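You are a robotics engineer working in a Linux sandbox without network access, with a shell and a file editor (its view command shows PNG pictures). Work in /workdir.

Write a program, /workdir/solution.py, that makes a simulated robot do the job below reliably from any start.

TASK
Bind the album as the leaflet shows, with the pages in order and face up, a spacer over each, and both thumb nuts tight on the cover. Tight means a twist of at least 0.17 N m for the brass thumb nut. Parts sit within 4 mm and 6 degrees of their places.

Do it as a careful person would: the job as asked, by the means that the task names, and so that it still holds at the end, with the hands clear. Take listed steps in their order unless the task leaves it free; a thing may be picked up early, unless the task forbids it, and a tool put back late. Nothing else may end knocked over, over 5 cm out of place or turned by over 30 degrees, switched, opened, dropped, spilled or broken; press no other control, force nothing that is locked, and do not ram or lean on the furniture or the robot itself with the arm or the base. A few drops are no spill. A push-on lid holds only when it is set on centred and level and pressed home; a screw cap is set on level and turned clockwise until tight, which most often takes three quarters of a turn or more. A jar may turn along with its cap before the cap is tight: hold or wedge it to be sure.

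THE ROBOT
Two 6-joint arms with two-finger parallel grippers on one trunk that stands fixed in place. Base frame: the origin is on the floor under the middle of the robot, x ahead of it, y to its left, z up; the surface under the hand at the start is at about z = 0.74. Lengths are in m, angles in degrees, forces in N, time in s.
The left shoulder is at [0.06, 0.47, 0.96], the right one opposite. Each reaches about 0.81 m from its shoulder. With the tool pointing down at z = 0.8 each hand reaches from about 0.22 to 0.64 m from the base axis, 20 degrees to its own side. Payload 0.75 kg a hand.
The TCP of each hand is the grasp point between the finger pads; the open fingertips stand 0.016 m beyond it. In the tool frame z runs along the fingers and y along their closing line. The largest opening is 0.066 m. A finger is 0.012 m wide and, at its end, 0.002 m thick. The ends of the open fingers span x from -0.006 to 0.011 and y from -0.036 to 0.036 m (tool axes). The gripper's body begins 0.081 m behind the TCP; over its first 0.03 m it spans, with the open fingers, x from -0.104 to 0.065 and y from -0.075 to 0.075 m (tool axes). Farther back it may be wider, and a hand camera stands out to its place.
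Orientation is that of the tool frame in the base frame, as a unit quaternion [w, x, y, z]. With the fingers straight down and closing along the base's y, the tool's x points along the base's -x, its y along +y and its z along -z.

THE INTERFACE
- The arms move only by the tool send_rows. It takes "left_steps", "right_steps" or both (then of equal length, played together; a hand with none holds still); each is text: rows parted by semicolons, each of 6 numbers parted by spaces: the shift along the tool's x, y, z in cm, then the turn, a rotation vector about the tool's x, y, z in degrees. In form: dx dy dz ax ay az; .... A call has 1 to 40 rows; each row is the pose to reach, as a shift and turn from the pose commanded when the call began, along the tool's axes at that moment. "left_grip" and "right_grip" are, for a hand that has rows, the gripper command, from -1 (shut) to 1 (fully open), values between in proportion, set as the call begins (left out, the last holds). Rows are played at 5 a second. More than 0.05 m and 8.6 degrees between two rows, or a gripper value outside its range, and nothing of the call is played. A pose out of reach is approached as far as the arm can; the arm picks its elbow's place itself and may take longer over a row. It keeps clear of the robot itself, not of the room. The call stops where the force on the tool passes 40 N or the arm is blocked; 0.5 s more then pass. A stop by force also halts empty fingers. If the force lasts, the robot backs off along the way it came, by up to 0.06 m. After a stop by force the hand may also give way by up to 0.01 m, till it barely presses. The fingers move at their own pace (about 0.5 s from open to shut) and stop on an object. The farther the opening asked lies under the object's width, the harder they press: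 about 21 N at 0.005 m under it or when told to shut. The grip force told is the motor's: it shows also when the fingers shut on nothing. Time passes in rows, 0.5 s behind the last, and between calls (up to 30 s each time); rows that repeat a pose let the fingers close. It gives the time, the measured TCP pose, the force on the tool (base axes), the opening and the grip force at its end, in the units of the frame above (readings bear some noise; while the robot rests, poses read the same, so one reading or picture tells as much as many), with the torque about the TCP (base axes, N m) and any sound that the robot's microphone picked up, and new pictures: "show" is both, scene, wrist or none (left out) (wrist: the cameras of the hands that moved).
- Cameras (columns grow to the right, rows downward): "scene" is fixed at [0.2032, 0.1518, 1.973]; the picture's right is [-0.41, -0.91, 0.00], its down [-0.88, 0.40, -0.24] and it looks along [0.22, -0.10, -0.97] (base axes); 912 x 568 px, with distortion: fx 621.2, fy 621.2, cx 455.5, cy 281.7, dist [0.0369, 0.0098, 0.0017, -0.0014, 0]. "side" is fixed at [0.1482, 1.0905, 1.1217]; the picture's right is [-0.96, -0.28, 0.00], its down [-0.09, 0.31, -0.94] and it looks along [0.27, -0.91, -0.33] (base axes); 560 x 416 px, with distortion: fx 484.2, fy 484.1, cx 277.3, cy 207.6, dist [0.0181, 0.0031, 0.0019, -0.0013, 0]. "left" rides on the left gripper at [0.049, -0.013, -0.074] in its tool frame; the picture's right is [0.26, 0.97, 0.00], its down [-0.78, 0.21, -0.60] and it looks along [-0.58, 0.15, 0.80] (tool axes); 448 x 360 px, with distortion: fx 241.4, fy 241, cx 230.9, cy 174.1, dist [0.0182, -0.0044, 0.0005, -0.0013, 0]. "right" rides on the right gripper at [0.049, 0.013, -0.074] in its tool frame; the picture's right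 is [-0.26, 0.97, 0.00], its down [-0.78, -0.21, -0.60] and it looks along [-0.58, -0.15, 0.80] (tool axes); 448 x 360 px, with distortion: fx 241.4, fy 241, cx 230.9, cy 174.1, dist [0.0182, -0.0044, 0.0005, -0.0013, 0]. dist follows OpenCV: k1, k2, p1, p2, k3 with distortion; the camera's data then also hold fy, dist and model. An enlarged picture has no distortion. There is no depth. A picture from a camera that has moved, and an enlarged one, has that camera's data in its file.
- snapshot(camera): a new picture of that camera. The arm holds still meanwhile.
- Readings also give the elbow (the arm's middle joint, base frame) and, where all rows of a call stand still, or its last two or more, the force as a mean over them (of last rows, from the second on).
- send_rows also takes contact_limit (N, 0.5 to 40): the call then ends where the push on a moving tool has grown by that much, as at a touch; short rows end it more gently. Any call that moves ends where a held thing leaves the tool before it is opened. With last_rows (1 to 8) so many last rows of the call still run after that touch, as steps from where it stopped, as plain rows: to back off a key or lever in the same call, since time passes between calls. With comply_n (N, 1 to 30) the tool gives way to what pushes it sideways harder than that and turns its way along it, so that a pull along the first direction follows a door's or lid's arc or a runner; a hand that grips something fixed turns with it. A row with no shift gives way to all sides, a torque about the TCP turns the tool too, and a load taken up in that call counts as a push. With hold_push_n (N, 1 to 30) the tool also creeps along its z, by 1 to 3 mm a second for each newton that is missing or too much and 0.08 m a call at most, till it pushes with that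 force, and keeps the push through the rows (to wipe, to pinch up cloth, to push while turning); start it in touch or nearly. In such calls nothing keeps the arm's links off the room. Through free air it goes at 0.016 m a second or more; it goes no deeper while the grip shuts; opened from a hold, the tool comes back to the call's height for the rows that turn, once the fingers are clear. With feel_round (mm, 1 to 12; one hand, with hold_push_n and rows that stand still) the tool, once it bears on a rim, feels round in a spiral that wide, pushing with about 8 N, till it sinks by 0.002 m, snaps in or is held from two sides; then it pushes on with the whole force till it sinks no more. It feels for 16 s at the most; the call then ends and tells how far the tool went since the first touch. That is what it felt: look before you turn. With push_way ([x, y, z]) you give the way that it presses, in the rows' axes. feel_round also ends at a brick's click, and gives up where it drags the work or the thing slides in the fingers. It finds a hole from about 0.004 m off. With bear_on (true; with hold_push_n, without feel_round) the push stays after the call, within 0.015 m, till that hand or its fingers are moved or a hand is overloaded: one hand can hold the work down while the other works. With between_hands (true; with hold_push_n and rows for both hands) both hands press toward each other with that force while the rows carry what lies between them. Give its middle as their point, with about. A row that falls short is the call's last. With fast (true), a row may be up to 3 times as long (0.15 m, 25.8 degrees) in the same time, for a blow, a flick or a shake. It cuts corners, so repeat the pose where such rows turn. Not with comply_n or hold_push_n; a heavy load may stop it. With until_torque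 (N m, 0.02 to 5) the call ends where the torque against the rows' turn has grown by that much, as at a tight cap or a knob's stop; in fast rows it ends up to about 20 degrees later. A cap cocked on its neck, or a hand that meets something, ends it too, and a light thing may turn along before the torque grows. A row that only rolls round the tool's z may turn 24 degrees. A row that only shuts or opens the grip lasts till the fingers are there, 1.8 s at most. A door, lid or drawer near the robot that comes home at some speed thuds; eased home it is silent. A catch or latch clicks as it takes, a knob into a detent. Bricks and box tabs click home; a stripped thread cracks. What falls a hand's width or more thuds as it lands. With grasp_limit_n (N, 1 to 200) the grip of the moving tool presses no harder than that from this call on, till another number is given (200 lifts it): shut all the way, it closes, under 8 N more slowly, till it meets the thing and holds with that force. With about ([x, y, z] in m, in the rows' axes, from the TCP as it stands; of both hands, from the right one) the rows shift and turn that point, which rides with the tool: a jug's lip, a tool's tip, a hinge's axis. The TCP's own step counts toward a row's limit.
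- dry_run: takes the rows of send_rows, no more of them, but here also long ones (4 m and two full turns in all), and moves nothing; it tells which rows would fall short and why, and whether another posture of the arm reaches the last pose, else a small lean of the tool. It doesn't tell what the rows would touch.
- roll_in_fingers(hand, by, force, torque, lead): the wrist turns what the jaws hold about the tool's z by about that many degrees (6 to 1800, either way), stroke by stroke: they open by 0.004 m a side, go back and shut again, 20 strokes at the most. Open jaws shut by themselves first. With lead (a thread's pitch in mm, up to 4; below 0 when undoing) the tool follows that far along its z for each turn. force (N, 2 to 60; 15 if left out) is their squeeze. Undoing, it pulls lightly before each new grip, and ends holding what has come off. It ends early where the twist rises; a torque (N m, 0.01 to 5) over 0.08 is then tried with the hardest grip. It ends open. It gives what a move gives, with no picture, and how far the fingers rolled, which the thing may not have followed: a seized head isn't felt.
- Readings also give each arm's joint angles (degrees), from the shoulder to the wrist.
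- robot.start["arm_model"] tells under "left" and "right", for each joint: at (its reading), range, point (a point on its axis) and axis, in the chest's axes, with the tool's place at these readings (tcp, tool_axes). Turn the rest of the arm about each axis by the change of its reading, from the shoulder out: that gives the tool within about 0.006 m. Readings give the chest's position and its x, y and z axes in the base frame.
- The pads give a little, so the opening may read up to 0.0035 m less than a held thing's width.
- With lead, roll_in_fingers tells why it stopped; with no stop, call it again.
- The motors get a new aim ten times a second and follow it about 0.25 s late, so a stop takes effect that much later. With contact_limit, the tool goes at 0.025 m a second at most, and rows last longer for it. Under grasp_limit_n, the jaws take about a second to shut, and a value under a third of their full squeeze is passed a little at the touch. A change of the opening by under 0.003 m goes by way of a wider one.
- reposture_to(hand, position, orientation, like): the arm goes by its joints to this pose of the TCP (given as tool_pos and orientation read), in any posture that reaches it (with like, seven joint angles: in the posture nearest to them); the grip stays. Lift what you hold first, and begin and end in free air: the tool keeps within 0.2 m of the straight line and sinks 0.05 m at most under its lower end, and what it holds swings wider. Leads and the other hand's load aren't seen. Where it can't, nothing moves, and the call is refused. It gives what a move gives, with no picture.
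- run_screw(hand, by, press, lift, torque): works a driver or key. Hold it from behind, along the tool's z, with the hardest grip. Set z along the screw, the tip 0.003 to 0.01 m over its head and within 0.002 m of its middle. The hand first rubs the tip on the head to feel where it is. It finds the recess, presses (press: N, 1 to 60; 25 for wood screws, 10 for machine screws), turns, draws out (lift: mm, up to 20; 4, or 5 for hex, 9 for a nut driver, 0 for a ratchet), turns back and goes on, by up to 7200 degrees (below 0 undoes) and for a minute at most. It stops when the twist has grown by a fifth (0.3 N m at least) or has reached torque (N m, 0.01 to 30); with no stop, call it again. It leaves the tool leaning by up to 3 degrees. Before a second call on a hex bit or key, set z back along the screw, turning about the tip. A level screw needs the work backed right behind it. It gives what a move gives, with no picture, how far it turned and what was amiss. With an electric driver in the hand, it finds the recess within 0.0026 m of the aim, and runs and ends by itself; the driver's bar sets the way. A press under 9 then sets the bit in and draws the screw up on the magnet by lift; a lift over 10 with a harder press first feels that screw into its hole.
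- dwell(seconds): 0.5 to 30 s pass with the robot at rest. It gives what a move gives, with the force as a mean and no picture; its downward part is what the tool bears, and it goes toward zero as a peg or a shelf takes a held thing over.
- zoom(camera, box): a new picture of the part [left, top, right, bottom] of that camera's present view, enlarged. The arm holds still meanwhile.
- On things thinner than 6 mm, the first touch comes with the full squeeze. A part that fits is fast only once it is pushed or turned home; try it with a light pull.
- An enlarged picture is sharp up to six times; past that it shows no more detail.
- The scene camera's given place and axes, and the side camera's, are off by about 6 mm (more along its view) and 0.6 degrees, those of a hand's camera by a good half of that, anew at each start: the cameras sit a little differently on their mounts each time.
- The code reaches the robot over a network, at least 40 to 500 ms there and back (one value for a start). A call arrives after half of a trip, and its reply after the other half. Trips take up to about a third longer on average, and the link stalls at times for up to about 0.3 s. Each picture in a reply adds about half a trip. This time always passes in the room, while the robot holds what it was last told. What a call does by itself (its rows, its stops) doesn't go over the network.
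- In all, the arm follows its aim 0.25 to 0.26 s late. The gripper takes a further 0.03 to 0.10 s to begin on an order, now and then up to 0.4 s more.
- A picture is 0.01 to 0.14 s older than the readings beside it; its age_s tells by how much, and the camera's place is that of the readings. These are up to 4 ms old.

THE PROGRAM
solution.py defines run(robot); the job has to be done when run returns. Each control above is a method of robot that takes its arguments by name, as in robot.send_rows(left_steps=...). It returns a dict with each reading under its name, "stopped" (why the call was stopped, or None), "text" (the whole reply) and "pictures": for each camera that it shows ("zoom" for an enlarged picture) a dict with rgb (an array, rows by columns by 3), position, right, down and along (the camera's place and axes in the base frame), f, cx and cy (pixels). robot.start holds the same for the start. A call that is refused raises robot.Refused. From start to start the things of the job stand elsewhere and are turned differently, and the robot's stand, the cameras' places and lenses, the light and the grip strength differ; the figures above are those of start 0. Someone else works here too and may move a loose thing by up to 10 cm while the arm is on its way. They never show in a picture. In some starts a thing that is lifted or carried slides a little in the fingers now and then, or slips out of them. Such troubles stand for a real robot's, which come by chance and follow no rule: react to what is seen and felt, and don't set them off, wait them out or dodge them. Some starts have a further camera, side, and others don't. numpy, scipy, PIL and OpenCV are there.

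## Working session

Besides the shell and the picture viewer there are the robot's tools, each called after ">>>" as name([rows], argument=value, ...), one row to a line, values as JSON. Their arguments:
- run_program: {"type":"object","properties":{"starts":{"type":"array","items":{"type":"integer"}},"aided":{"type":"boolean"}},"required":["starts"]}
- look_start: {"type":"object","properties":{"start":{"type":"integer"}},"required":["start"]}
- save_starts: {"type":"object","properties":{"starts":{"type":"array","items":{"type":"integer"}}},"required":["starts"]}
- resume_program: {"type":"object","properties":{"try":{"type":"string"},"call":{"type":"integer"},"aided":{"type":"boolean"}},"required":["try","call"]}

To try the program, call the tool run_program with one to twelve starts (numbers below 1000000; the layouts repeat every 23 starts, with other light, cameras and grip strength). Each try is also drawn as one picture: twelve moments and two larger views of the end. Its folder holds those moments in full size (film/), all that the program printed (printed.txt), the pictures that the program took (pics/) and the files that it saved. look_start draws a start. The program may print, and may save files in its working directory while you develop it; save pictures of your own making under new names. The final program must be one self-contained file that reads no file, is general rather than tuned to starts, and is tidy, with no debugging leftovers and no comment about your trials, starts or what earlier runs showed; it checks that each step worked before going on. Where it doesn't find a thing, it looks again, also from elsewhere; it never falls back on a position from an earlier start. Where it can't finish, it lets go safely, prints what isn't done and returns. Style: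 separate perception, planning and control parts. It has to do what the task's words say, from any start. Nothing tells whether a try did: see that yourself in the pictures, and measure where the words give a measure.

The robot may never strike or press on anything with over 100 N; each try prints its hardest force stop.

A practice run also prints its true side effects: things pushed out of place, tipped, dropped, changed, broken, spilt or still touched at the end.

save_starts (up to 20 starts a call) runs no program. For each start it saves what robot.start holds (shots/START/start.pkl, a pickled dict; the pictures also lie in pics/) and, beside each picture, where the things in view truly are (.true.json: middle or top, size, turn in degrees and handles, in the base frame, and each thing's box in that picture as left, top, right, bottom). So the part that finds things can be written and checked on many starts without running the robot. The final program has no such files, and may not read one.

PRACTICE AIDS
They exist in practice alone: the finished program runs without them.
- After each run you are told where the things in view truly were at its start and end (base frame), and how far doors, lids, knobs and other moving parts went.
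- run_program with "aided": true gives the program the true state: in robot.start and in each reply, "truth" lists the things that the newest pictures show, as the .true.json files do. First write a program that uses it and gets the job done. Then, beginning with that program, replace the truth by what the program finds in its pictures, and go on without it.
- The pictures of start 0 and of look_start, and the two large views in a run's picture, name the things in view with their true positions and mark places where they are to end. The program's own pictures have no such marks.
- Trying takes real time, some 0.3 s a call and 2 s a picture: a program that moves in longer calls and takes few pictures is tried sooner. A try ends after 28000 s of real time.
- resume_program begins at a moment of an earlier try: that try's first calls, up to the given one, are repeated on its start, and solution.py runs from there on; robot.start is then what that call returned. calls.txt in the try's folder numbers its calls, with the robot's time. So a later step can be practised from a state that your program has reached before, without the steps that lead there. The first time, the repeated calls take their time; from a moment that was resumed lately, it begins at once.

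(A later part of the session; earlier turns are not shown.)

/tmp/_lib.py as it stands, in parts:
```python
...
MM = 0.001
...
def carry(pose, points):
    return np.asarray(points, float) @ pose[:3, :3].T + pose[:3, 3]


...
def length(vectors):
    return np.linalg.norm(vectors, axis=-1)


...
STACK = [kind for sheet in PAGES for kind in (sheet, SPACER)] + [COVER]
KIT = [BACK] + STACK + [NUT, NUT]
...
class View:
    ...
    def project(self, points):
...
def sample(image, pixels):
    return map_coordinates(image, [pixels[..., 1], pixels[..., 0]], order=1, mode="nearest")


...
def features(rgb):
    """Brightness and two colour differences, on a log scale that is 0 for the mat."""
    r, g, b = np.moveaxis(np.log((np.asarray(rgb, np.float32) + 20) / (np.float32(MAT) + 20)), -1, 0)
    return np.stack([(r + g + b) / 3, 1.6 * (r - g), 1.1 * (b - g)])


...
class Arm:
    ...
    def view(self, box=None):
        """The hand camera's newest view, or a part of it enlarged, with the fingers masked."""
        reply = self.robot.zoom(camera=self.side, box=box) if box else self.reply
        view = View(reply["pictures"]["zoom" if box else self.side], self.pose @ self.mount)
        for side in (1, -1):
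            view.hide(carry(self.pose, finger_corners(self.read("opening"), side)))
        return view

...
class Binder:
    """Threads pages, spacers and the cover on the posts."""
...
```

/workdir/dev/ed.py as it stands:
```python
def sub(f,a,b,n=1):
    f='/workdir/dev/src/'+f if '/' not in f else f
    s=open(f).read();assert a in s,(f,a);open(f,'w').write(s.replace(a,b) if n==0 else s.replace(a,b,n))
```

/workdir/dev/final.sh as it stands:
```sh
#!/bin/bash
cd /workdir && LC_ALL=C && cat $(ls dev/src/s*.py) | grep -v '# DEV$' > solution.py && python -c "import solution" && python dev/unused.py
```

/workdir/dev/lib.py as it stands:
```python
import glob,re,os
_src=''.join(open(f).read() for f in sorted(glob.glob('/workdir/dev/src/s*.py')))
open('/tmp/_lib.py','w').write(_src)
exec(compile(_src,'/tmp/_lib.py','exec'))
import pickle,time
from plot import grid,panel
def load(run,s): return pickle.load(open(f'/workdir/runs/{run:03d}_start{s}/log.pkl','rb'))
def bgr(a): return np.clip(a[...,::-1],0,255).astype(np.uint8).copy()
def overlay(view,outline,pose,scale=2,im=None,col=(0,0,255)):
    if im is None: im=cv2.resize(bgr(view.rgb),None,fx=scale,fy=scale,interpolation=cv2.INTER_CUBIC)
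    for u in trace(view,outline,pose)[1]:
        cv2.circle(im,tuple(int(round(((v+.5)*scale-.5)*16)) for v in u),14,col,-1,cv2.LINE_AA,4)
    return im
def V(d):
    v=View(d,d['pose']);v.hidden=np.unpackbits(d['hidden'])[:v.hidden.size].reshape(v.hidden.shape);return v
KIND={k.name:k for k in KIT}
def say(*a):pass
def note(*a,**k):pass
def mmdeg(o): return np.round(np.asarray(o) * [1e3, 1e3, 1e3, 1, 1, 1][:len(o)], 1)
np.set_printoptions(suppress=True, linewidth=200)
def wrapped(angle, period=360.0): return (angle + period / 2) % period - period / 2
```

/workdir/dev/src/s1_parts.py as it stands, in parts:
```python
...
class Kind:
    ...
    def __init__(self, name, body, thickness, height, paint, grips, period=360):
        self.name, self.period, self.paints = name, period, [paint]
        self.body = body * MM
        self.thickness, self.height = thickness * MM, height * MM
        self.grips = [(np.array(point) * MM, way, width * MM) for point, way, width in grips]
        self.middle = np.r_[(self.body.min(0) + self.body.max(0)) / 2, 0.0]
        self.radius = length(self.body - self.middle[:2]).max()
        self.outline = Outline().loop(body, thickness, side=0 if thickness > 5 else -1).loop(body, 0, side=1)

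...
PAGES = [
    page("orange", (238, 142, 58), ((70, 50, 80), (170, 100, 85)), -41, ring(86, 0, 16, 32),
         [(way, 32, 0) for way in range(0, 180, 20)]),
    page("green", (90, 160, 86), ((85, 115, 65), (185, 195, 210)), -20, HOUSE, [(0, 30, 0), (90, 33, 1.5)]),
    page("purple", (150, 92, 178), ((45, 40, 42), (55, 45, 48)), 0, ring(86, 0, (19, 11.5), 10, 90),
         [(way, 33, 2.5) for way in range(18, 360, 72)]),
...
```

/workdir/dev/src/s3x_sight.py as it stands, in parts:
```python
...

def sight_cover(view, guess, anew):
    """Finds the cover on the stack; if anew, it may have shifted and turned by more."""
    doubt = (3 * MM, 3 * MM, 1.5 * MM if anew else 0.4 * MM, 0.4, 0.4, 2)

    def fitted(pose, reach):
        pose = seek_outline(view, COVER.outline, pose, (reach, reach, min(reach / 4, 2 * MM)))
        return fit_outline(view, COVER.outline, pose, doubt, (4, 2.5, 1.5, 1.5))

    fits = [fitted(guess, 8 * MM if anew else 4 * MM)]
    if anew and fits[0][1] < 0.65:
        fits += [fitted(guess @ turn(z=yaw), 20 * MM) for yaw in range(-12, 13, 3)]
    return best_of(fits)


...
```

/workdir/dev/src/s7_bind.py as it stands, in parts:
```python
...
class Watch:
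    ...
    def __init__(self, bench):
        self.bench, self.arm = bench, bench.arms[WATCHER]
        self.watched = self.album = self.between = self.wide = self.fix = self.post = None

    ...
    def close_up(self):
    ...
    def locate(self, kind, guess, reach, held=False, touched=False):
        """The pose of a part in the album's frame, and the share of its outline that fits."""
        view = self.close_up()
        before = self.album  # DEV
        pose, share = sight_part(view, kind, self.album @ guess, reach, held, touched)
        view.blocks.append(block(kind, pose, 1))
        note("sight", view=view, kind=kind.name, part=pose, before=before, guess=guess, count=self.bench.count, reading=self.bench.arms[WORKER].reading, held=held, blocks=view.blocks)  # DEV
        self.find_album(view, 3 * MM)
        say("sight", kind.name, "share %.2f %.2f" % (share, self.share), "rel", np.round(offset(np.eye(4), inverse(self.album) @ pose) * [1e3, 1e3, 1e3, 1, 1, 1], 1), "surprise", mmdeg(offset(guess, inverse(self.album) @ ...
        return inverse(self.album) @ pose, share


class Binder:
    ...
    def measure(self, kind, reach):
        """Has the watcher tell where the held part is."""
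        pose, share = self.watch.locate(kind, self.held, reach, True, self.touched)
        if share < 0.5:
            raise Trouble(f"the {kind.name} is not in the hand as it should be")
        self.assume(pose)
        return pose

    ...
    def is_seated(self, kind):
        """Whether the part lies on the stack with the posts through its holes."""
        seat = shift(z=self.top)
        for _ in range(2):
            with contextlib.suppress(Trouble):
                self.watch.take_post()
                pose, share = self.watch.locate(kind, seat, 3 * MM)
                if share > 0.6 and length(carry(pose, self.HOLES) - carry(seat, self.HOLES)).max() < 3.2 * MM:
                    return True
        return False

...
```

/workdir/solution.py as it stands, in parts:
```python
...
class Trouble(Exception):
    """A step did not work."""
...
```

```bash
cd /workdir/dev; cat > j8.py <<'E'
from lib import *
import glob
def shows_colour(view, pose, kind, under):
    strip = carry(pose, [[x * MM, y * MM, kind.thickness] for x in (-8, -5, -2) for y in range(-48, 49, 4)])
    seen = np.median([sample(plane, view.project(strip)) for plane in features(view.rgb)], axis=1)
    own, other = (length((seen - features(part.paints[0][0][1])) * [0.3, 1, 1]) for part in (kind, under))
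    return own,other,seen
R=collections.defaultdict(list)
for f in sorted(glob.glob('/workdir/runs/04[3-9]*/log.pkl')+glob.glob('/workdir/runs/05*/log.pkl')):
    n=0
    for t,d in pickle.load(open(f,'rb')):
        if t=='call': n+=1
        if t=='sight' and not d['held']:
            c=d['count'];k=KIND[d['kind']];v=V(d['view'])
            own,other,seen=shows_colour(v,d['before']@d['guess'],k,KIT[c])
            dist=length(carry(d['part'],Binder.HOLES)-carry(d['before']@d['guess'],Binder.HOLES)).max()/MM
            R[c].append((round(own/(own+other),2),round(dist,1),f.split('/')[3],n,round(own,2),round(other,2)))
for c,v in sorted(R.items()):
    good=[x for x in v if x[1]<3.2];print(STACK[c].name,len(good),np.percentile([x[0] for x in good],[0,50,95,100]).round(2),[tuple(map(str,x)) for x in sorted(good)[-2:]])
    for x in v:
        if x[1]>=3.2: print('     off',*x)
E
python j8.py; grep -E "^\[(17[0-9]|18[0-9])\]" ../runs/051_start153/say.txt | grep -v settle | cut -c1-180;  grep -E "^\[(31[0-9]|32[0-9])\]" ../runs/051_start174/say.txt | grep -v settle | cut -c1-180
```

```text
orange page 65 [0.02 0.08 0.12 0.16] [('0.13', '2.6', '044_start61', '79', '0.26', '1.81'), ('0.16', '2.7', '043_start47', '81', '0.36', '1.9')]
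     off 0.04 4.2 043_start46 126 0.06 1.57
     off 0.08 5.4 044_start48 77 0.13 1.54
     off 0.09 3.9 044_start52 133 0.16 1.67
     off 0.03 3.5 047_start113 99 0.05 1.6
     off 0.06 4.1 047_start114 92 0.1 1.61
     off 0.11 5.0 047_start116 78 0.22 1.77
     off 0.12 5.0 047_start116 79 0.23 1.78
     off 0.11 7.4 047_start116 90 0.21 1.76
     off 0.06 5.2 047_start119 71 0.11 1.66
     off 0.09 5.0 047_start121 103 0.16 1.59
     off 0.09 3.3 047_start122 65 0.15 1.54
     off 0.06 4.3 048_start124 103 0.1 1.59
     off 0.08 6.1 048_start125 97 0.15 1.6
     off 0.08 4.6 048_start126 129 0.14 1.61
     off 0.09 5.9 048_start128 99 0.16 1.66
     off 0.1 5.9 048_start132 93 0.18 1.66
     off 0.08 3.8 048_start133 72 0.13 1.53
     off 0.06 4.0 048_start134 88 0.11 1.61
     off 0.06 7.4 051_start131 84 0.1 1.63
     off 0.07 5.0 052_start135 96 0.11 1.6
     off 0.09 3.8 052_start143 88 0.17 1.63
     off 0.08 3.6 053_start149 132 0.13 1.49
     off 0.07 3.9 053_start154 82 0.12 1.67
     off 0.03 5.5 053_start157 104 0.04 1.55
     off 0.08 6.8 053_start161 96 0.14 1.63
     off 0.08 7.7 056_start216 103 0.14 1.68
     off 0.14 4.0 056_start217 83 0.3 1.83
     off 0.98 8.5 056_start221 58 1.55 0.03
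     off 0.97 8.4 056_start221 59 1.55 0.04
spacer 76 [0.04 0.13 0.18 0.21] [('0.19', '1.6', '056_start213', '120', '0.18', '0.77'), ('0.21', '0.7', '056_start223', '105', '0.22', '0.83')]
     off 0.2 4.2 043_start47 112 0.13 0.53
     off 0.16 3.7 043_start57 145 0.14 0.74
     off 0.2 3.3 044_start48 104 0.2 0.79
     off 0.13 4.3 044_start52 163 0.1 0.68
     off 0.07 3.7 051_start153 119 0.05 0.68
     off 0.09 4.3 051_start179 89 0.06 0.65
     off 0.13 5.5 052_start144 134 0.1 0.68
     off 0.09 3.8 053_start157 135 0.07 0.69
     off 0.08 4.0 053_start160 116 0.06 0.67
     off 0.1 4.6 056_start203 111 0.08 0.69
     off 0.1 3.7 056_start220 139 0.07 0.62
     off 0.12 3.6 056_start222 102 0.1 0.73
green page 85 [0.02 0.08 0.12 0.15] [('0.15', '0.8', '052_start143', '130', '0.18', '0.97'), ('0.15', '1.2', '048_start128', '162', '0.18', '1.01')]
     off 0.12 3.5 043_start48 121 0.17 1.2
     off 0.05 3.2 044_start52 187 0.07 1.13
     off 0.11 3.2 044_start61 127 0.13 1.14
     off 0.97 5.2 051_start153 182 1.13 0.04
     off 0.96 4.5 051_start153 183 1.12 0.05
     off 0.07 3.6 051_start176 140 0.09 1.09
     off 0.1 3.6 052_start139 148 0.11 1.07
     off 0.11 3.7 053_start148 146 0.13 1.06
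     off 0.91 6.1 053_start157 154 1.09 0.1
     off 0.89 4.2 053_start157 155 1.1 0.14
spacer 81 [0.02 0.08 0.12 0.15] [('0.14', '1.8', '052_start146', '207', '0.16', '1.05'), ('0.15', '0.7', '056_start213', '177', '0.19', '1.07')]
     off 0.11 3.8 044_start51 160 0.13 1.07
     off 0.1 3.2 044_start58 159 0.12 1.14
     off 0.08 3.7 048_start127 162 0.1 1.17
     off 0.07 3.8 052_start135 204 0.09 1.14
     off 0.08 3.4 053_start162 220 0.11 1.21
     off 0.17 4.4 056_start223 170 0.21 1.03
purple page 84 [0.04 0.13 0.19 0.22] [('0.2', '1.8', '044_start48', '205', '0.26', '1.01'), ('0.22', '1.1', '047_start115', '210', '0.25', '0.9')]
     off 0.96 16.4 043_start46 229 1.02 0.04
     off 0.98 16.0 043_start46 230 1.02 0.02
     off 0.11 4.8 043_start52 253 0.12 1.03
     off 0.14 4.0 048_start128 267 0.16 0.97
     off 0.9 19.2 048_start134 236 0.99 0.11
     off 0.9 16.6 048_start134 237 0.99 0.11
     off 0.1 4.6 051_start176 264 0.11 1.01
     off 0.92 4.9 056_start221 293 0.98 0.08
     off 0.91 7.9 056_start221 294 0.98 0.1
spacer 87 [0.02 0.08 0.14 0.18] [('0.17', '0.7', '044_start48', '230', '0.21', '1.0'), ('0.18', '0.7', '056_start223', '240', '0.21', '0.98')]
     off 0.88 8.4 043_start41 272 1.02 0.14
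     off 0.89 8.6 043_start41 273 1.01 0.13
yellow page 81 [0.1  0.21 0.27 0.3 ] [('0.28', '1.7', '056_start217', '296', '0.4', '1.06'), ('0.3', '0.7', '043_start47', '297', '0.46', '1.06')]
     off 0.16 4.0 043_start41 352 0.15 0.81
     off 0.18 4.1 043_start49 280 0.17 0.78
     off 0.12 3.6 043_start51 363 0.1 0.74
     off 0.2 3.2 047_start112 328 0.22 0.87
     off 0.23 3.7 048_start128 367 0.25 0.81
     off 0.27 5.2 053_start162 368 0.34 0.93
spacer 84 [0.03 0.11 0.17 0.21] [('0.21', '0.6', '056_start223', '331', '0.21', '0.81'), ('0.21', '0.7', '044_start48', '314', '0.21', '0.79')]
     off 0.14 3.2 047_start112 379 0.13 0.75
     off 0.15 4.4 048_start128 415 0.14 0.76
     off 0.1 4.2 056_start203 317 0.08 0.71
pink page 82 [0.08 0.16 0.22 0.24] [('0.23', '2.1', '053_start162', '447', '0.2', '0.68'), ('0.24', '1.6', '043_start47', '368', '0.22', '0.68')]
     off 0.15 3.5 048_start124 418 0.11 0.61
     off 0.15 6.3 051_start153 484 0.11 0.64
     off 0.16 3.3 051_start176 486 0.12 0.64
     off 0.17 3.2 052_start140 337 0.13 0.65
     off 0.16 3.8 056_start218 404 0.12 0.64
spacer 83 [0.04 0.15 0.22 0.27] [('0.26', '2.4', '056_start223', '406', '0.2', '0.57'), ('0.27', '0.9', '056_start213', '423', '0.21', '0.58')]
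     off 0.92 9.4 043_start46 510 0.58 0.05
     off 0.92 11.8 043_start46 511 0.57 0.05
     off 0.12 5.1 052_start139 450 0.07 0.53
     off 0.17 5.0 053_start148 465 0.11 0.52
cover 84 [0.01 0.07 0.14 0.18] [('0.17', '1.3', '043_start47', '427', '0.17', '0.8'), ('0.18', '1.6', '053_start150', '410', '0.17', '0.77')]
     off 0.67 14.1 051_start178 455 0.8 0.4
     off 0.67 14.1 051_start178 456 0.8 0.4
     off 0.9 12.1 052_start136 442 0.92 0.1
     off 0.89 9.1 052_start136 443 0.92 0.11
     off 0.9 7.2 053_start161 387 0.94 0.1
     off 0.91 3.7 053_start161 388 0.94 0.09
[170] TROUBLE threading the green page the right arm was stopped in row 6 (right hand): the held thing left the tool; the commanded pose is now the measured one 
[177] find lost green page quality 1.72 [ 12.2 -18.1 -50.5   8.1   5.8   0.4] z 14.3 lean 0.9
[179] map album 0.13 [ 62.6 116.6   0.    0.    0.    0.6]
[179] map 11 of 11 [('green page', 0.0)]
[181] post True [ 3.1 -0.8 -1.1 -0.7] [-0.4 -0.2 -0.1  0.1 -0.2  0.2]
[182] sight green page share 0.78 0.89 rel [ 3.2  2.8 15.4 -0.3 -0.5 -0.3] surprise [ 3.2  2.8 -0.6 -0.3 -0.5 -0.3] album [ 1.   1.5 -0.3  0. ]
[183] sight green page share 0.77 0.90 rel [ 3.2  2.8 15.4 -0.3 -0.5 -0.1] surprise [ 3.2  2.8 -0.6 -0.3 -0.5 -0.1] album [-0.  -0.  -0.1 -0.2]
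[183] move green page right tilt 0  [ 0.547 -0.299] -> (array([ 0.342, -0.019]), -90)
[186] look right green page grid True quality 1.61 moved [ 0.7 -1.7  0.3 -0.6  0.3 -0.1] err [-0.9 -3.   1.1  5.8]
[187] look right green page grid True quality 1.45 moved [-0.   0.1  1.   0.3  0.4  0.1] err [-0.7 -2.8  1.1  6. ]
[189] grasp off [ 0.4  0.6  0.8 -0.2  0.1 -0.1]
[310] grasp off [-0.3 -0.9 -1.  -0.2  0.1 -0. ]
[311] closed 0.03 32.2 off [ 0.1  1.1 -0.9  0.1 -0.1 -0.2]
[314] post True [-0.4 -0.3  0.   0.9] [-0.5 -1.5  0.5  0.   0.1 -0.7]
[315] sight yellow page share 0.56 0.68 rel [17.9 -2.5 75.3 -7.2 -2.1  2.8] surprise [ 23.   -4.7 -11.9  -7.6  -2.4   2.2] album [ 0.4 -0.6 -0.2  0.3]
[317] sight yellow page share 0.59 0.63 rel [ 6.4 -5.2 81.9  0.1 -0.   2.6] surprise [ 4.3 -5.9  1.6  0.1 -0.1  2.5] album [ 6.4  5.   0.3 -2.5]
[324] sight yellow page share 0.84 0.73 rel [-24.1   4.8  73.1   0.   -0.8  -2.7] surprise [-23.2   3.3   2.9  -0.1  -0.9  -2.6] album [-0.1  0.2  0.   0.1]
[326] sight yellow page share 0.98 0.80 rel [ 0.6 -0.4 78.4  0.2 -0.2  0.2] surprise [ 1.   1.5 -0.1  0.2 -0.2 -0.2] album [-0.   0.  -0.1 -0.1]
```

```bash
cd /workdir/dev; python - <<'E'
from ed import sub
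sub('s3x_sight.py','''def sight_cover(view, guess, anew):''','''def shows_colour(view, kind, pose, under):
    """Whether the strip along a part's spine has that part's colour rather than that of the kind under it."""
    strip = carry(pose, [[x * MM, y * MM, kind.thickness] for x in (-8, -5, -2) for y in range(-48, 49, 4)])
    seen = np.median([sample(plane, view.project(strip)) for plane in features(view.rgb)], axis=1)
    own, other = (length((seen - features(part.colour)) * [0.3, 1, 1]) for part in (kind, under))
    say("colour %.2f" % (own / (own + other)))  # DEV
    return own < other


def sight_cover(view, guess, anew):''')
sub('s1_parts.py','''        self.name, self.period, self.paints = name, period, [paint]
''','''        self.name, self.period = name, period
        self.paints, self.colour = [paint], paint[0][1]
''')
sub('s7_bind.py','self.between = self.wide = self.fix','self.between = self.wide = self.close = self.fix')
sub('s7_bind.py','''        view = self.close_up()
''','''        view = self.close = self.close_up()
''')
sub('s7_bind.py','''        if share < 0.5:
            raise Trouble(f"the {kind.name} is not in the hand''','''        if share < (0.62 if kind in PAGES else 0.5):
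            raise Trouble(f"the {kind.name} is not in the hand''')
sub('s7_bind.py','''                if share > 0.6 and length(carry(pose, self.HOLES) - carry(seat, self.HOLES)).max() < 3.2 * MM:
''','''                if (share > 0.6 and length(carry(pose, self.HOLES) - carry(seat, self.HOLES)).max() < 3.2 * MM
                        and shows_colour(self.watch.close, kind, self.watch.album @ seat, KIT[self.bench.count])):
''')
E
cat > j9.py <<'E'
from lib import *
import glob
c=collections.Counter()
for f in sorted(glob.glob('/workdir/runs/056*/log.pkl')):
    for t,d in pickle.load(open(f,'rb')):
        if t=='sight' and not d['held']:
            c[bool(shows_colour(V(d['view']),KIND[d['kind']],d['before']@d['guess'],KIT[d['count']]))]+=1
print(c)
E
python j9.py; ./final.sh; cd ..; python -m pyflakes solution.py; awk 'length>120' solution.py; grep -n -E "say\(|note\(|DEV|checkpoint|open\(" solution.py; diff dev/old/final_054.py solution.py; cp solution.py dev/old/final_059.py; cp -r dev/src dev/old/src_059
```

```text
Counter({True: 132, False: 4})
undefined set()
2266 lines; over 120: []
['        """Goes with open fingers to the nut on a post; gives its pose, or None if it is not there."""', '        """Turns the open hand back, centres it on a nut and grips; gives the nut\'s pose."""']
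280c280,281
<         self.name, self.period, self.paints = name, period, [paint]
---
>         self.name, self.period = name, period
>         self.paints, self.colour = [paint], paint[0][1]
970a972,979
> def shows_colour(view, kind, pose, under):
>     """Whether the strip along a part's spine has that part's colour rather than that of the kind under it."""
>     strip = carry(pose, [[x * MM, y * MM, kind.thickness] for x in (-8, -5, -2) for y in range(-48, 49, 4)])
>     seen = np.median([sample(plane, view.project(strip)) for plane in features(view.rgb)], axis=1)
>     own, other = (length((seen - features(part.colour)) * [0.3, 1, 1]) for part in (kind, under))
>     return own < other
> 
> 
996a1006,1025
> def nut_on_rim(view, middle):
>     """The spot, with x along the bore, of a nut that stands on its rim near a point, by its silhouette; or None."""
>     blue = features(cv2.GaussianBlur(view.rgb, (0, 0), 1))[2]
>     _, blobs, sizes, centres = cv2.connectedComponentsWithStats((blue < np.median(blue) - 0.2).astype(np.uint8))
>     apart = length(centres - view.project(middle)) + 1000 * (sizes[:, cv2.CC_STAT_AREA] < 150)
>     nearest = np.r_[np.inf, apart[1:]].argmin()
>     brass, ray = blobs == nearest, view.pose[:3, :3] @ view.rays(centres[nearest])[0]
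>     disc = np.array([[*corner, z * MM] for corner in NUT.body for z in (-4.5, 4.5)])
> 
>     def likeness(height, yaw, lean):
>         spot = flat(*(view.eye + ray * (TABLE + height - view.eye[2]) / ray[2])[:2], yaw)
>         pixels = view.project(carry(spot @ shift(z=height) @ turn(y=lean), disc)).round().astype(np.int32)
>         shape = cv2.fillConvexPoly(np.zeros(brass.shape, np.uint8), cv2.convexHull(pixels), 1)
>         return spot, (shape & brass).sum() / (shape | brass).sum()
> 
>     spot, share = best_of(likeness(NUT.radius, yaw, 90) for yaw in range(0, 180, 10))
>     stands = share > max(0.75, likeness(7.5 * MM, 0, 0)[1] + 0.05) and length(place_of(spot) - middle) < 0.05
>     return spot if stands else None
> 
> 
1024c1053
<     def __init__(self, kind, grip, flip, tilt):
---
>     def __init__(self, kind, grip, flip, tilt, opening=None):
1027c1056
<         self.opening = min(WIDEST, self.width + (30 if kind is BACK else 18) * MM)
---
>         self.opening = opening or min(WIDEST, self.width + (30 if kind is BACK else 18) * MM)
1046a1076
> POKE = Grasp(NUT, NUT.grips[0], 0, 0, opening=10 * MM)
1317a1348,1359
>     def tipping_path(self, side, nut, spot):
>         """Hand poses with which the fingertips tip over a nut that stands on its rim at a spot."""
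>         across = np.cross(unit((place_of(spot) - LINKAGES[side].shoulder) * [1, 1, 0]), UP)
>         clouds = {other: points_on(other) for other in self.standing}
>         for lean, roll, yaw in itertools.product((0, 18, 33), (0, 45, -45, 90, -90), (0, 180)):
>             path = [displaced(spot @ turn(z=yaw) @ hand @ turn(z=roll), np.r_[0 * UP, lean * across])
>                     for hand in TIPPING]
>             if (strain(side, np.array(path), 2).sum() < np.inf
>                     and all(self.in_the_way(hand, POKE, nut, clouds) == [] for hand in path)):
>                 return path
>         raise Trouble("there is no room to tip the nut over")
> 
1337c1379
<             return OVER_POSTS - lowest(pose) if near else 0.0
---
>             return (OVER_POSTS if near else height) - lowest(pose)
1665a1708,1711
>         on_rim = nut_on_rim(view, thing.middle) if thing.kind is NUT else None
>         if on_rim is not None:
>             self.tip_over(arm, thing, self.planner.tipping_path(arm.side, thing, on_rim))
>             raise Trouble("the nut stood on its rim")
1740,1741c1786
<         """Stands a nut on its rim and, with the fingertips, tips it on to its other face."""
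<         arm = self.arms[WORKER]
---
>         """Stands a nut on its rim and tips it on to its other face."""
1747,1748c1792,1797
<         nut.pose = spot @ shift(-0.016)
<         self.travel(arm, spot @ TIPPING[0], grip=10 * MM, show="wrist")
---
>         self.tip_over(self.arms[WORKER], nut, [spot @ hand for hand in TIPPING])
> 
>     def tip_over(self, arm, nut, path):
>         """Takes the fingertips along a path through the top of a nut on its rim."""
>         nut.pose, nut.score, nut.fallen = flat(*(1.25 * path[-1] - 0.25 * path[0])[:2, 3], 0), 0.0, False
>         self.travel(arm, path[0], grip=POKE.opening, show="wrist")
1750c1799
<         arm.move(*(spot @ hand for hand in TIPPING), step=0.008)
---
>         arm.move(*path, step=0.008)
1830c1879
<         self.watched = self.album = self.between = self.wide = self.fix = self.post = None
---
>         self.watched = self.album = self.between = self.wide = self.close = self.fix = self.post = None
1875c1924
<         view = self.close_up()
---
>         view = self.close = self.close_up()
1916c1965
<         if share < 0.5:
---
>         if share < (0.62 if kind in PAGES else 0.5):
1994c2043,2044
<                 if share > 0.6 and length(carry(pose, self.HOLES) - carry(seat, self.HOLES)).max() < 3.2 * MM:
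---
>                 if (share > 0.6 and length(carry(pose, self.HOLES) - carry(seat, self.HOLES)).max() < 3.2 * MM
>                         and shows_colour(self.watch.close, kind, self.watch.album @ seat, KIT[self.bench.count])):
python3.13: No module named pyflakes
```

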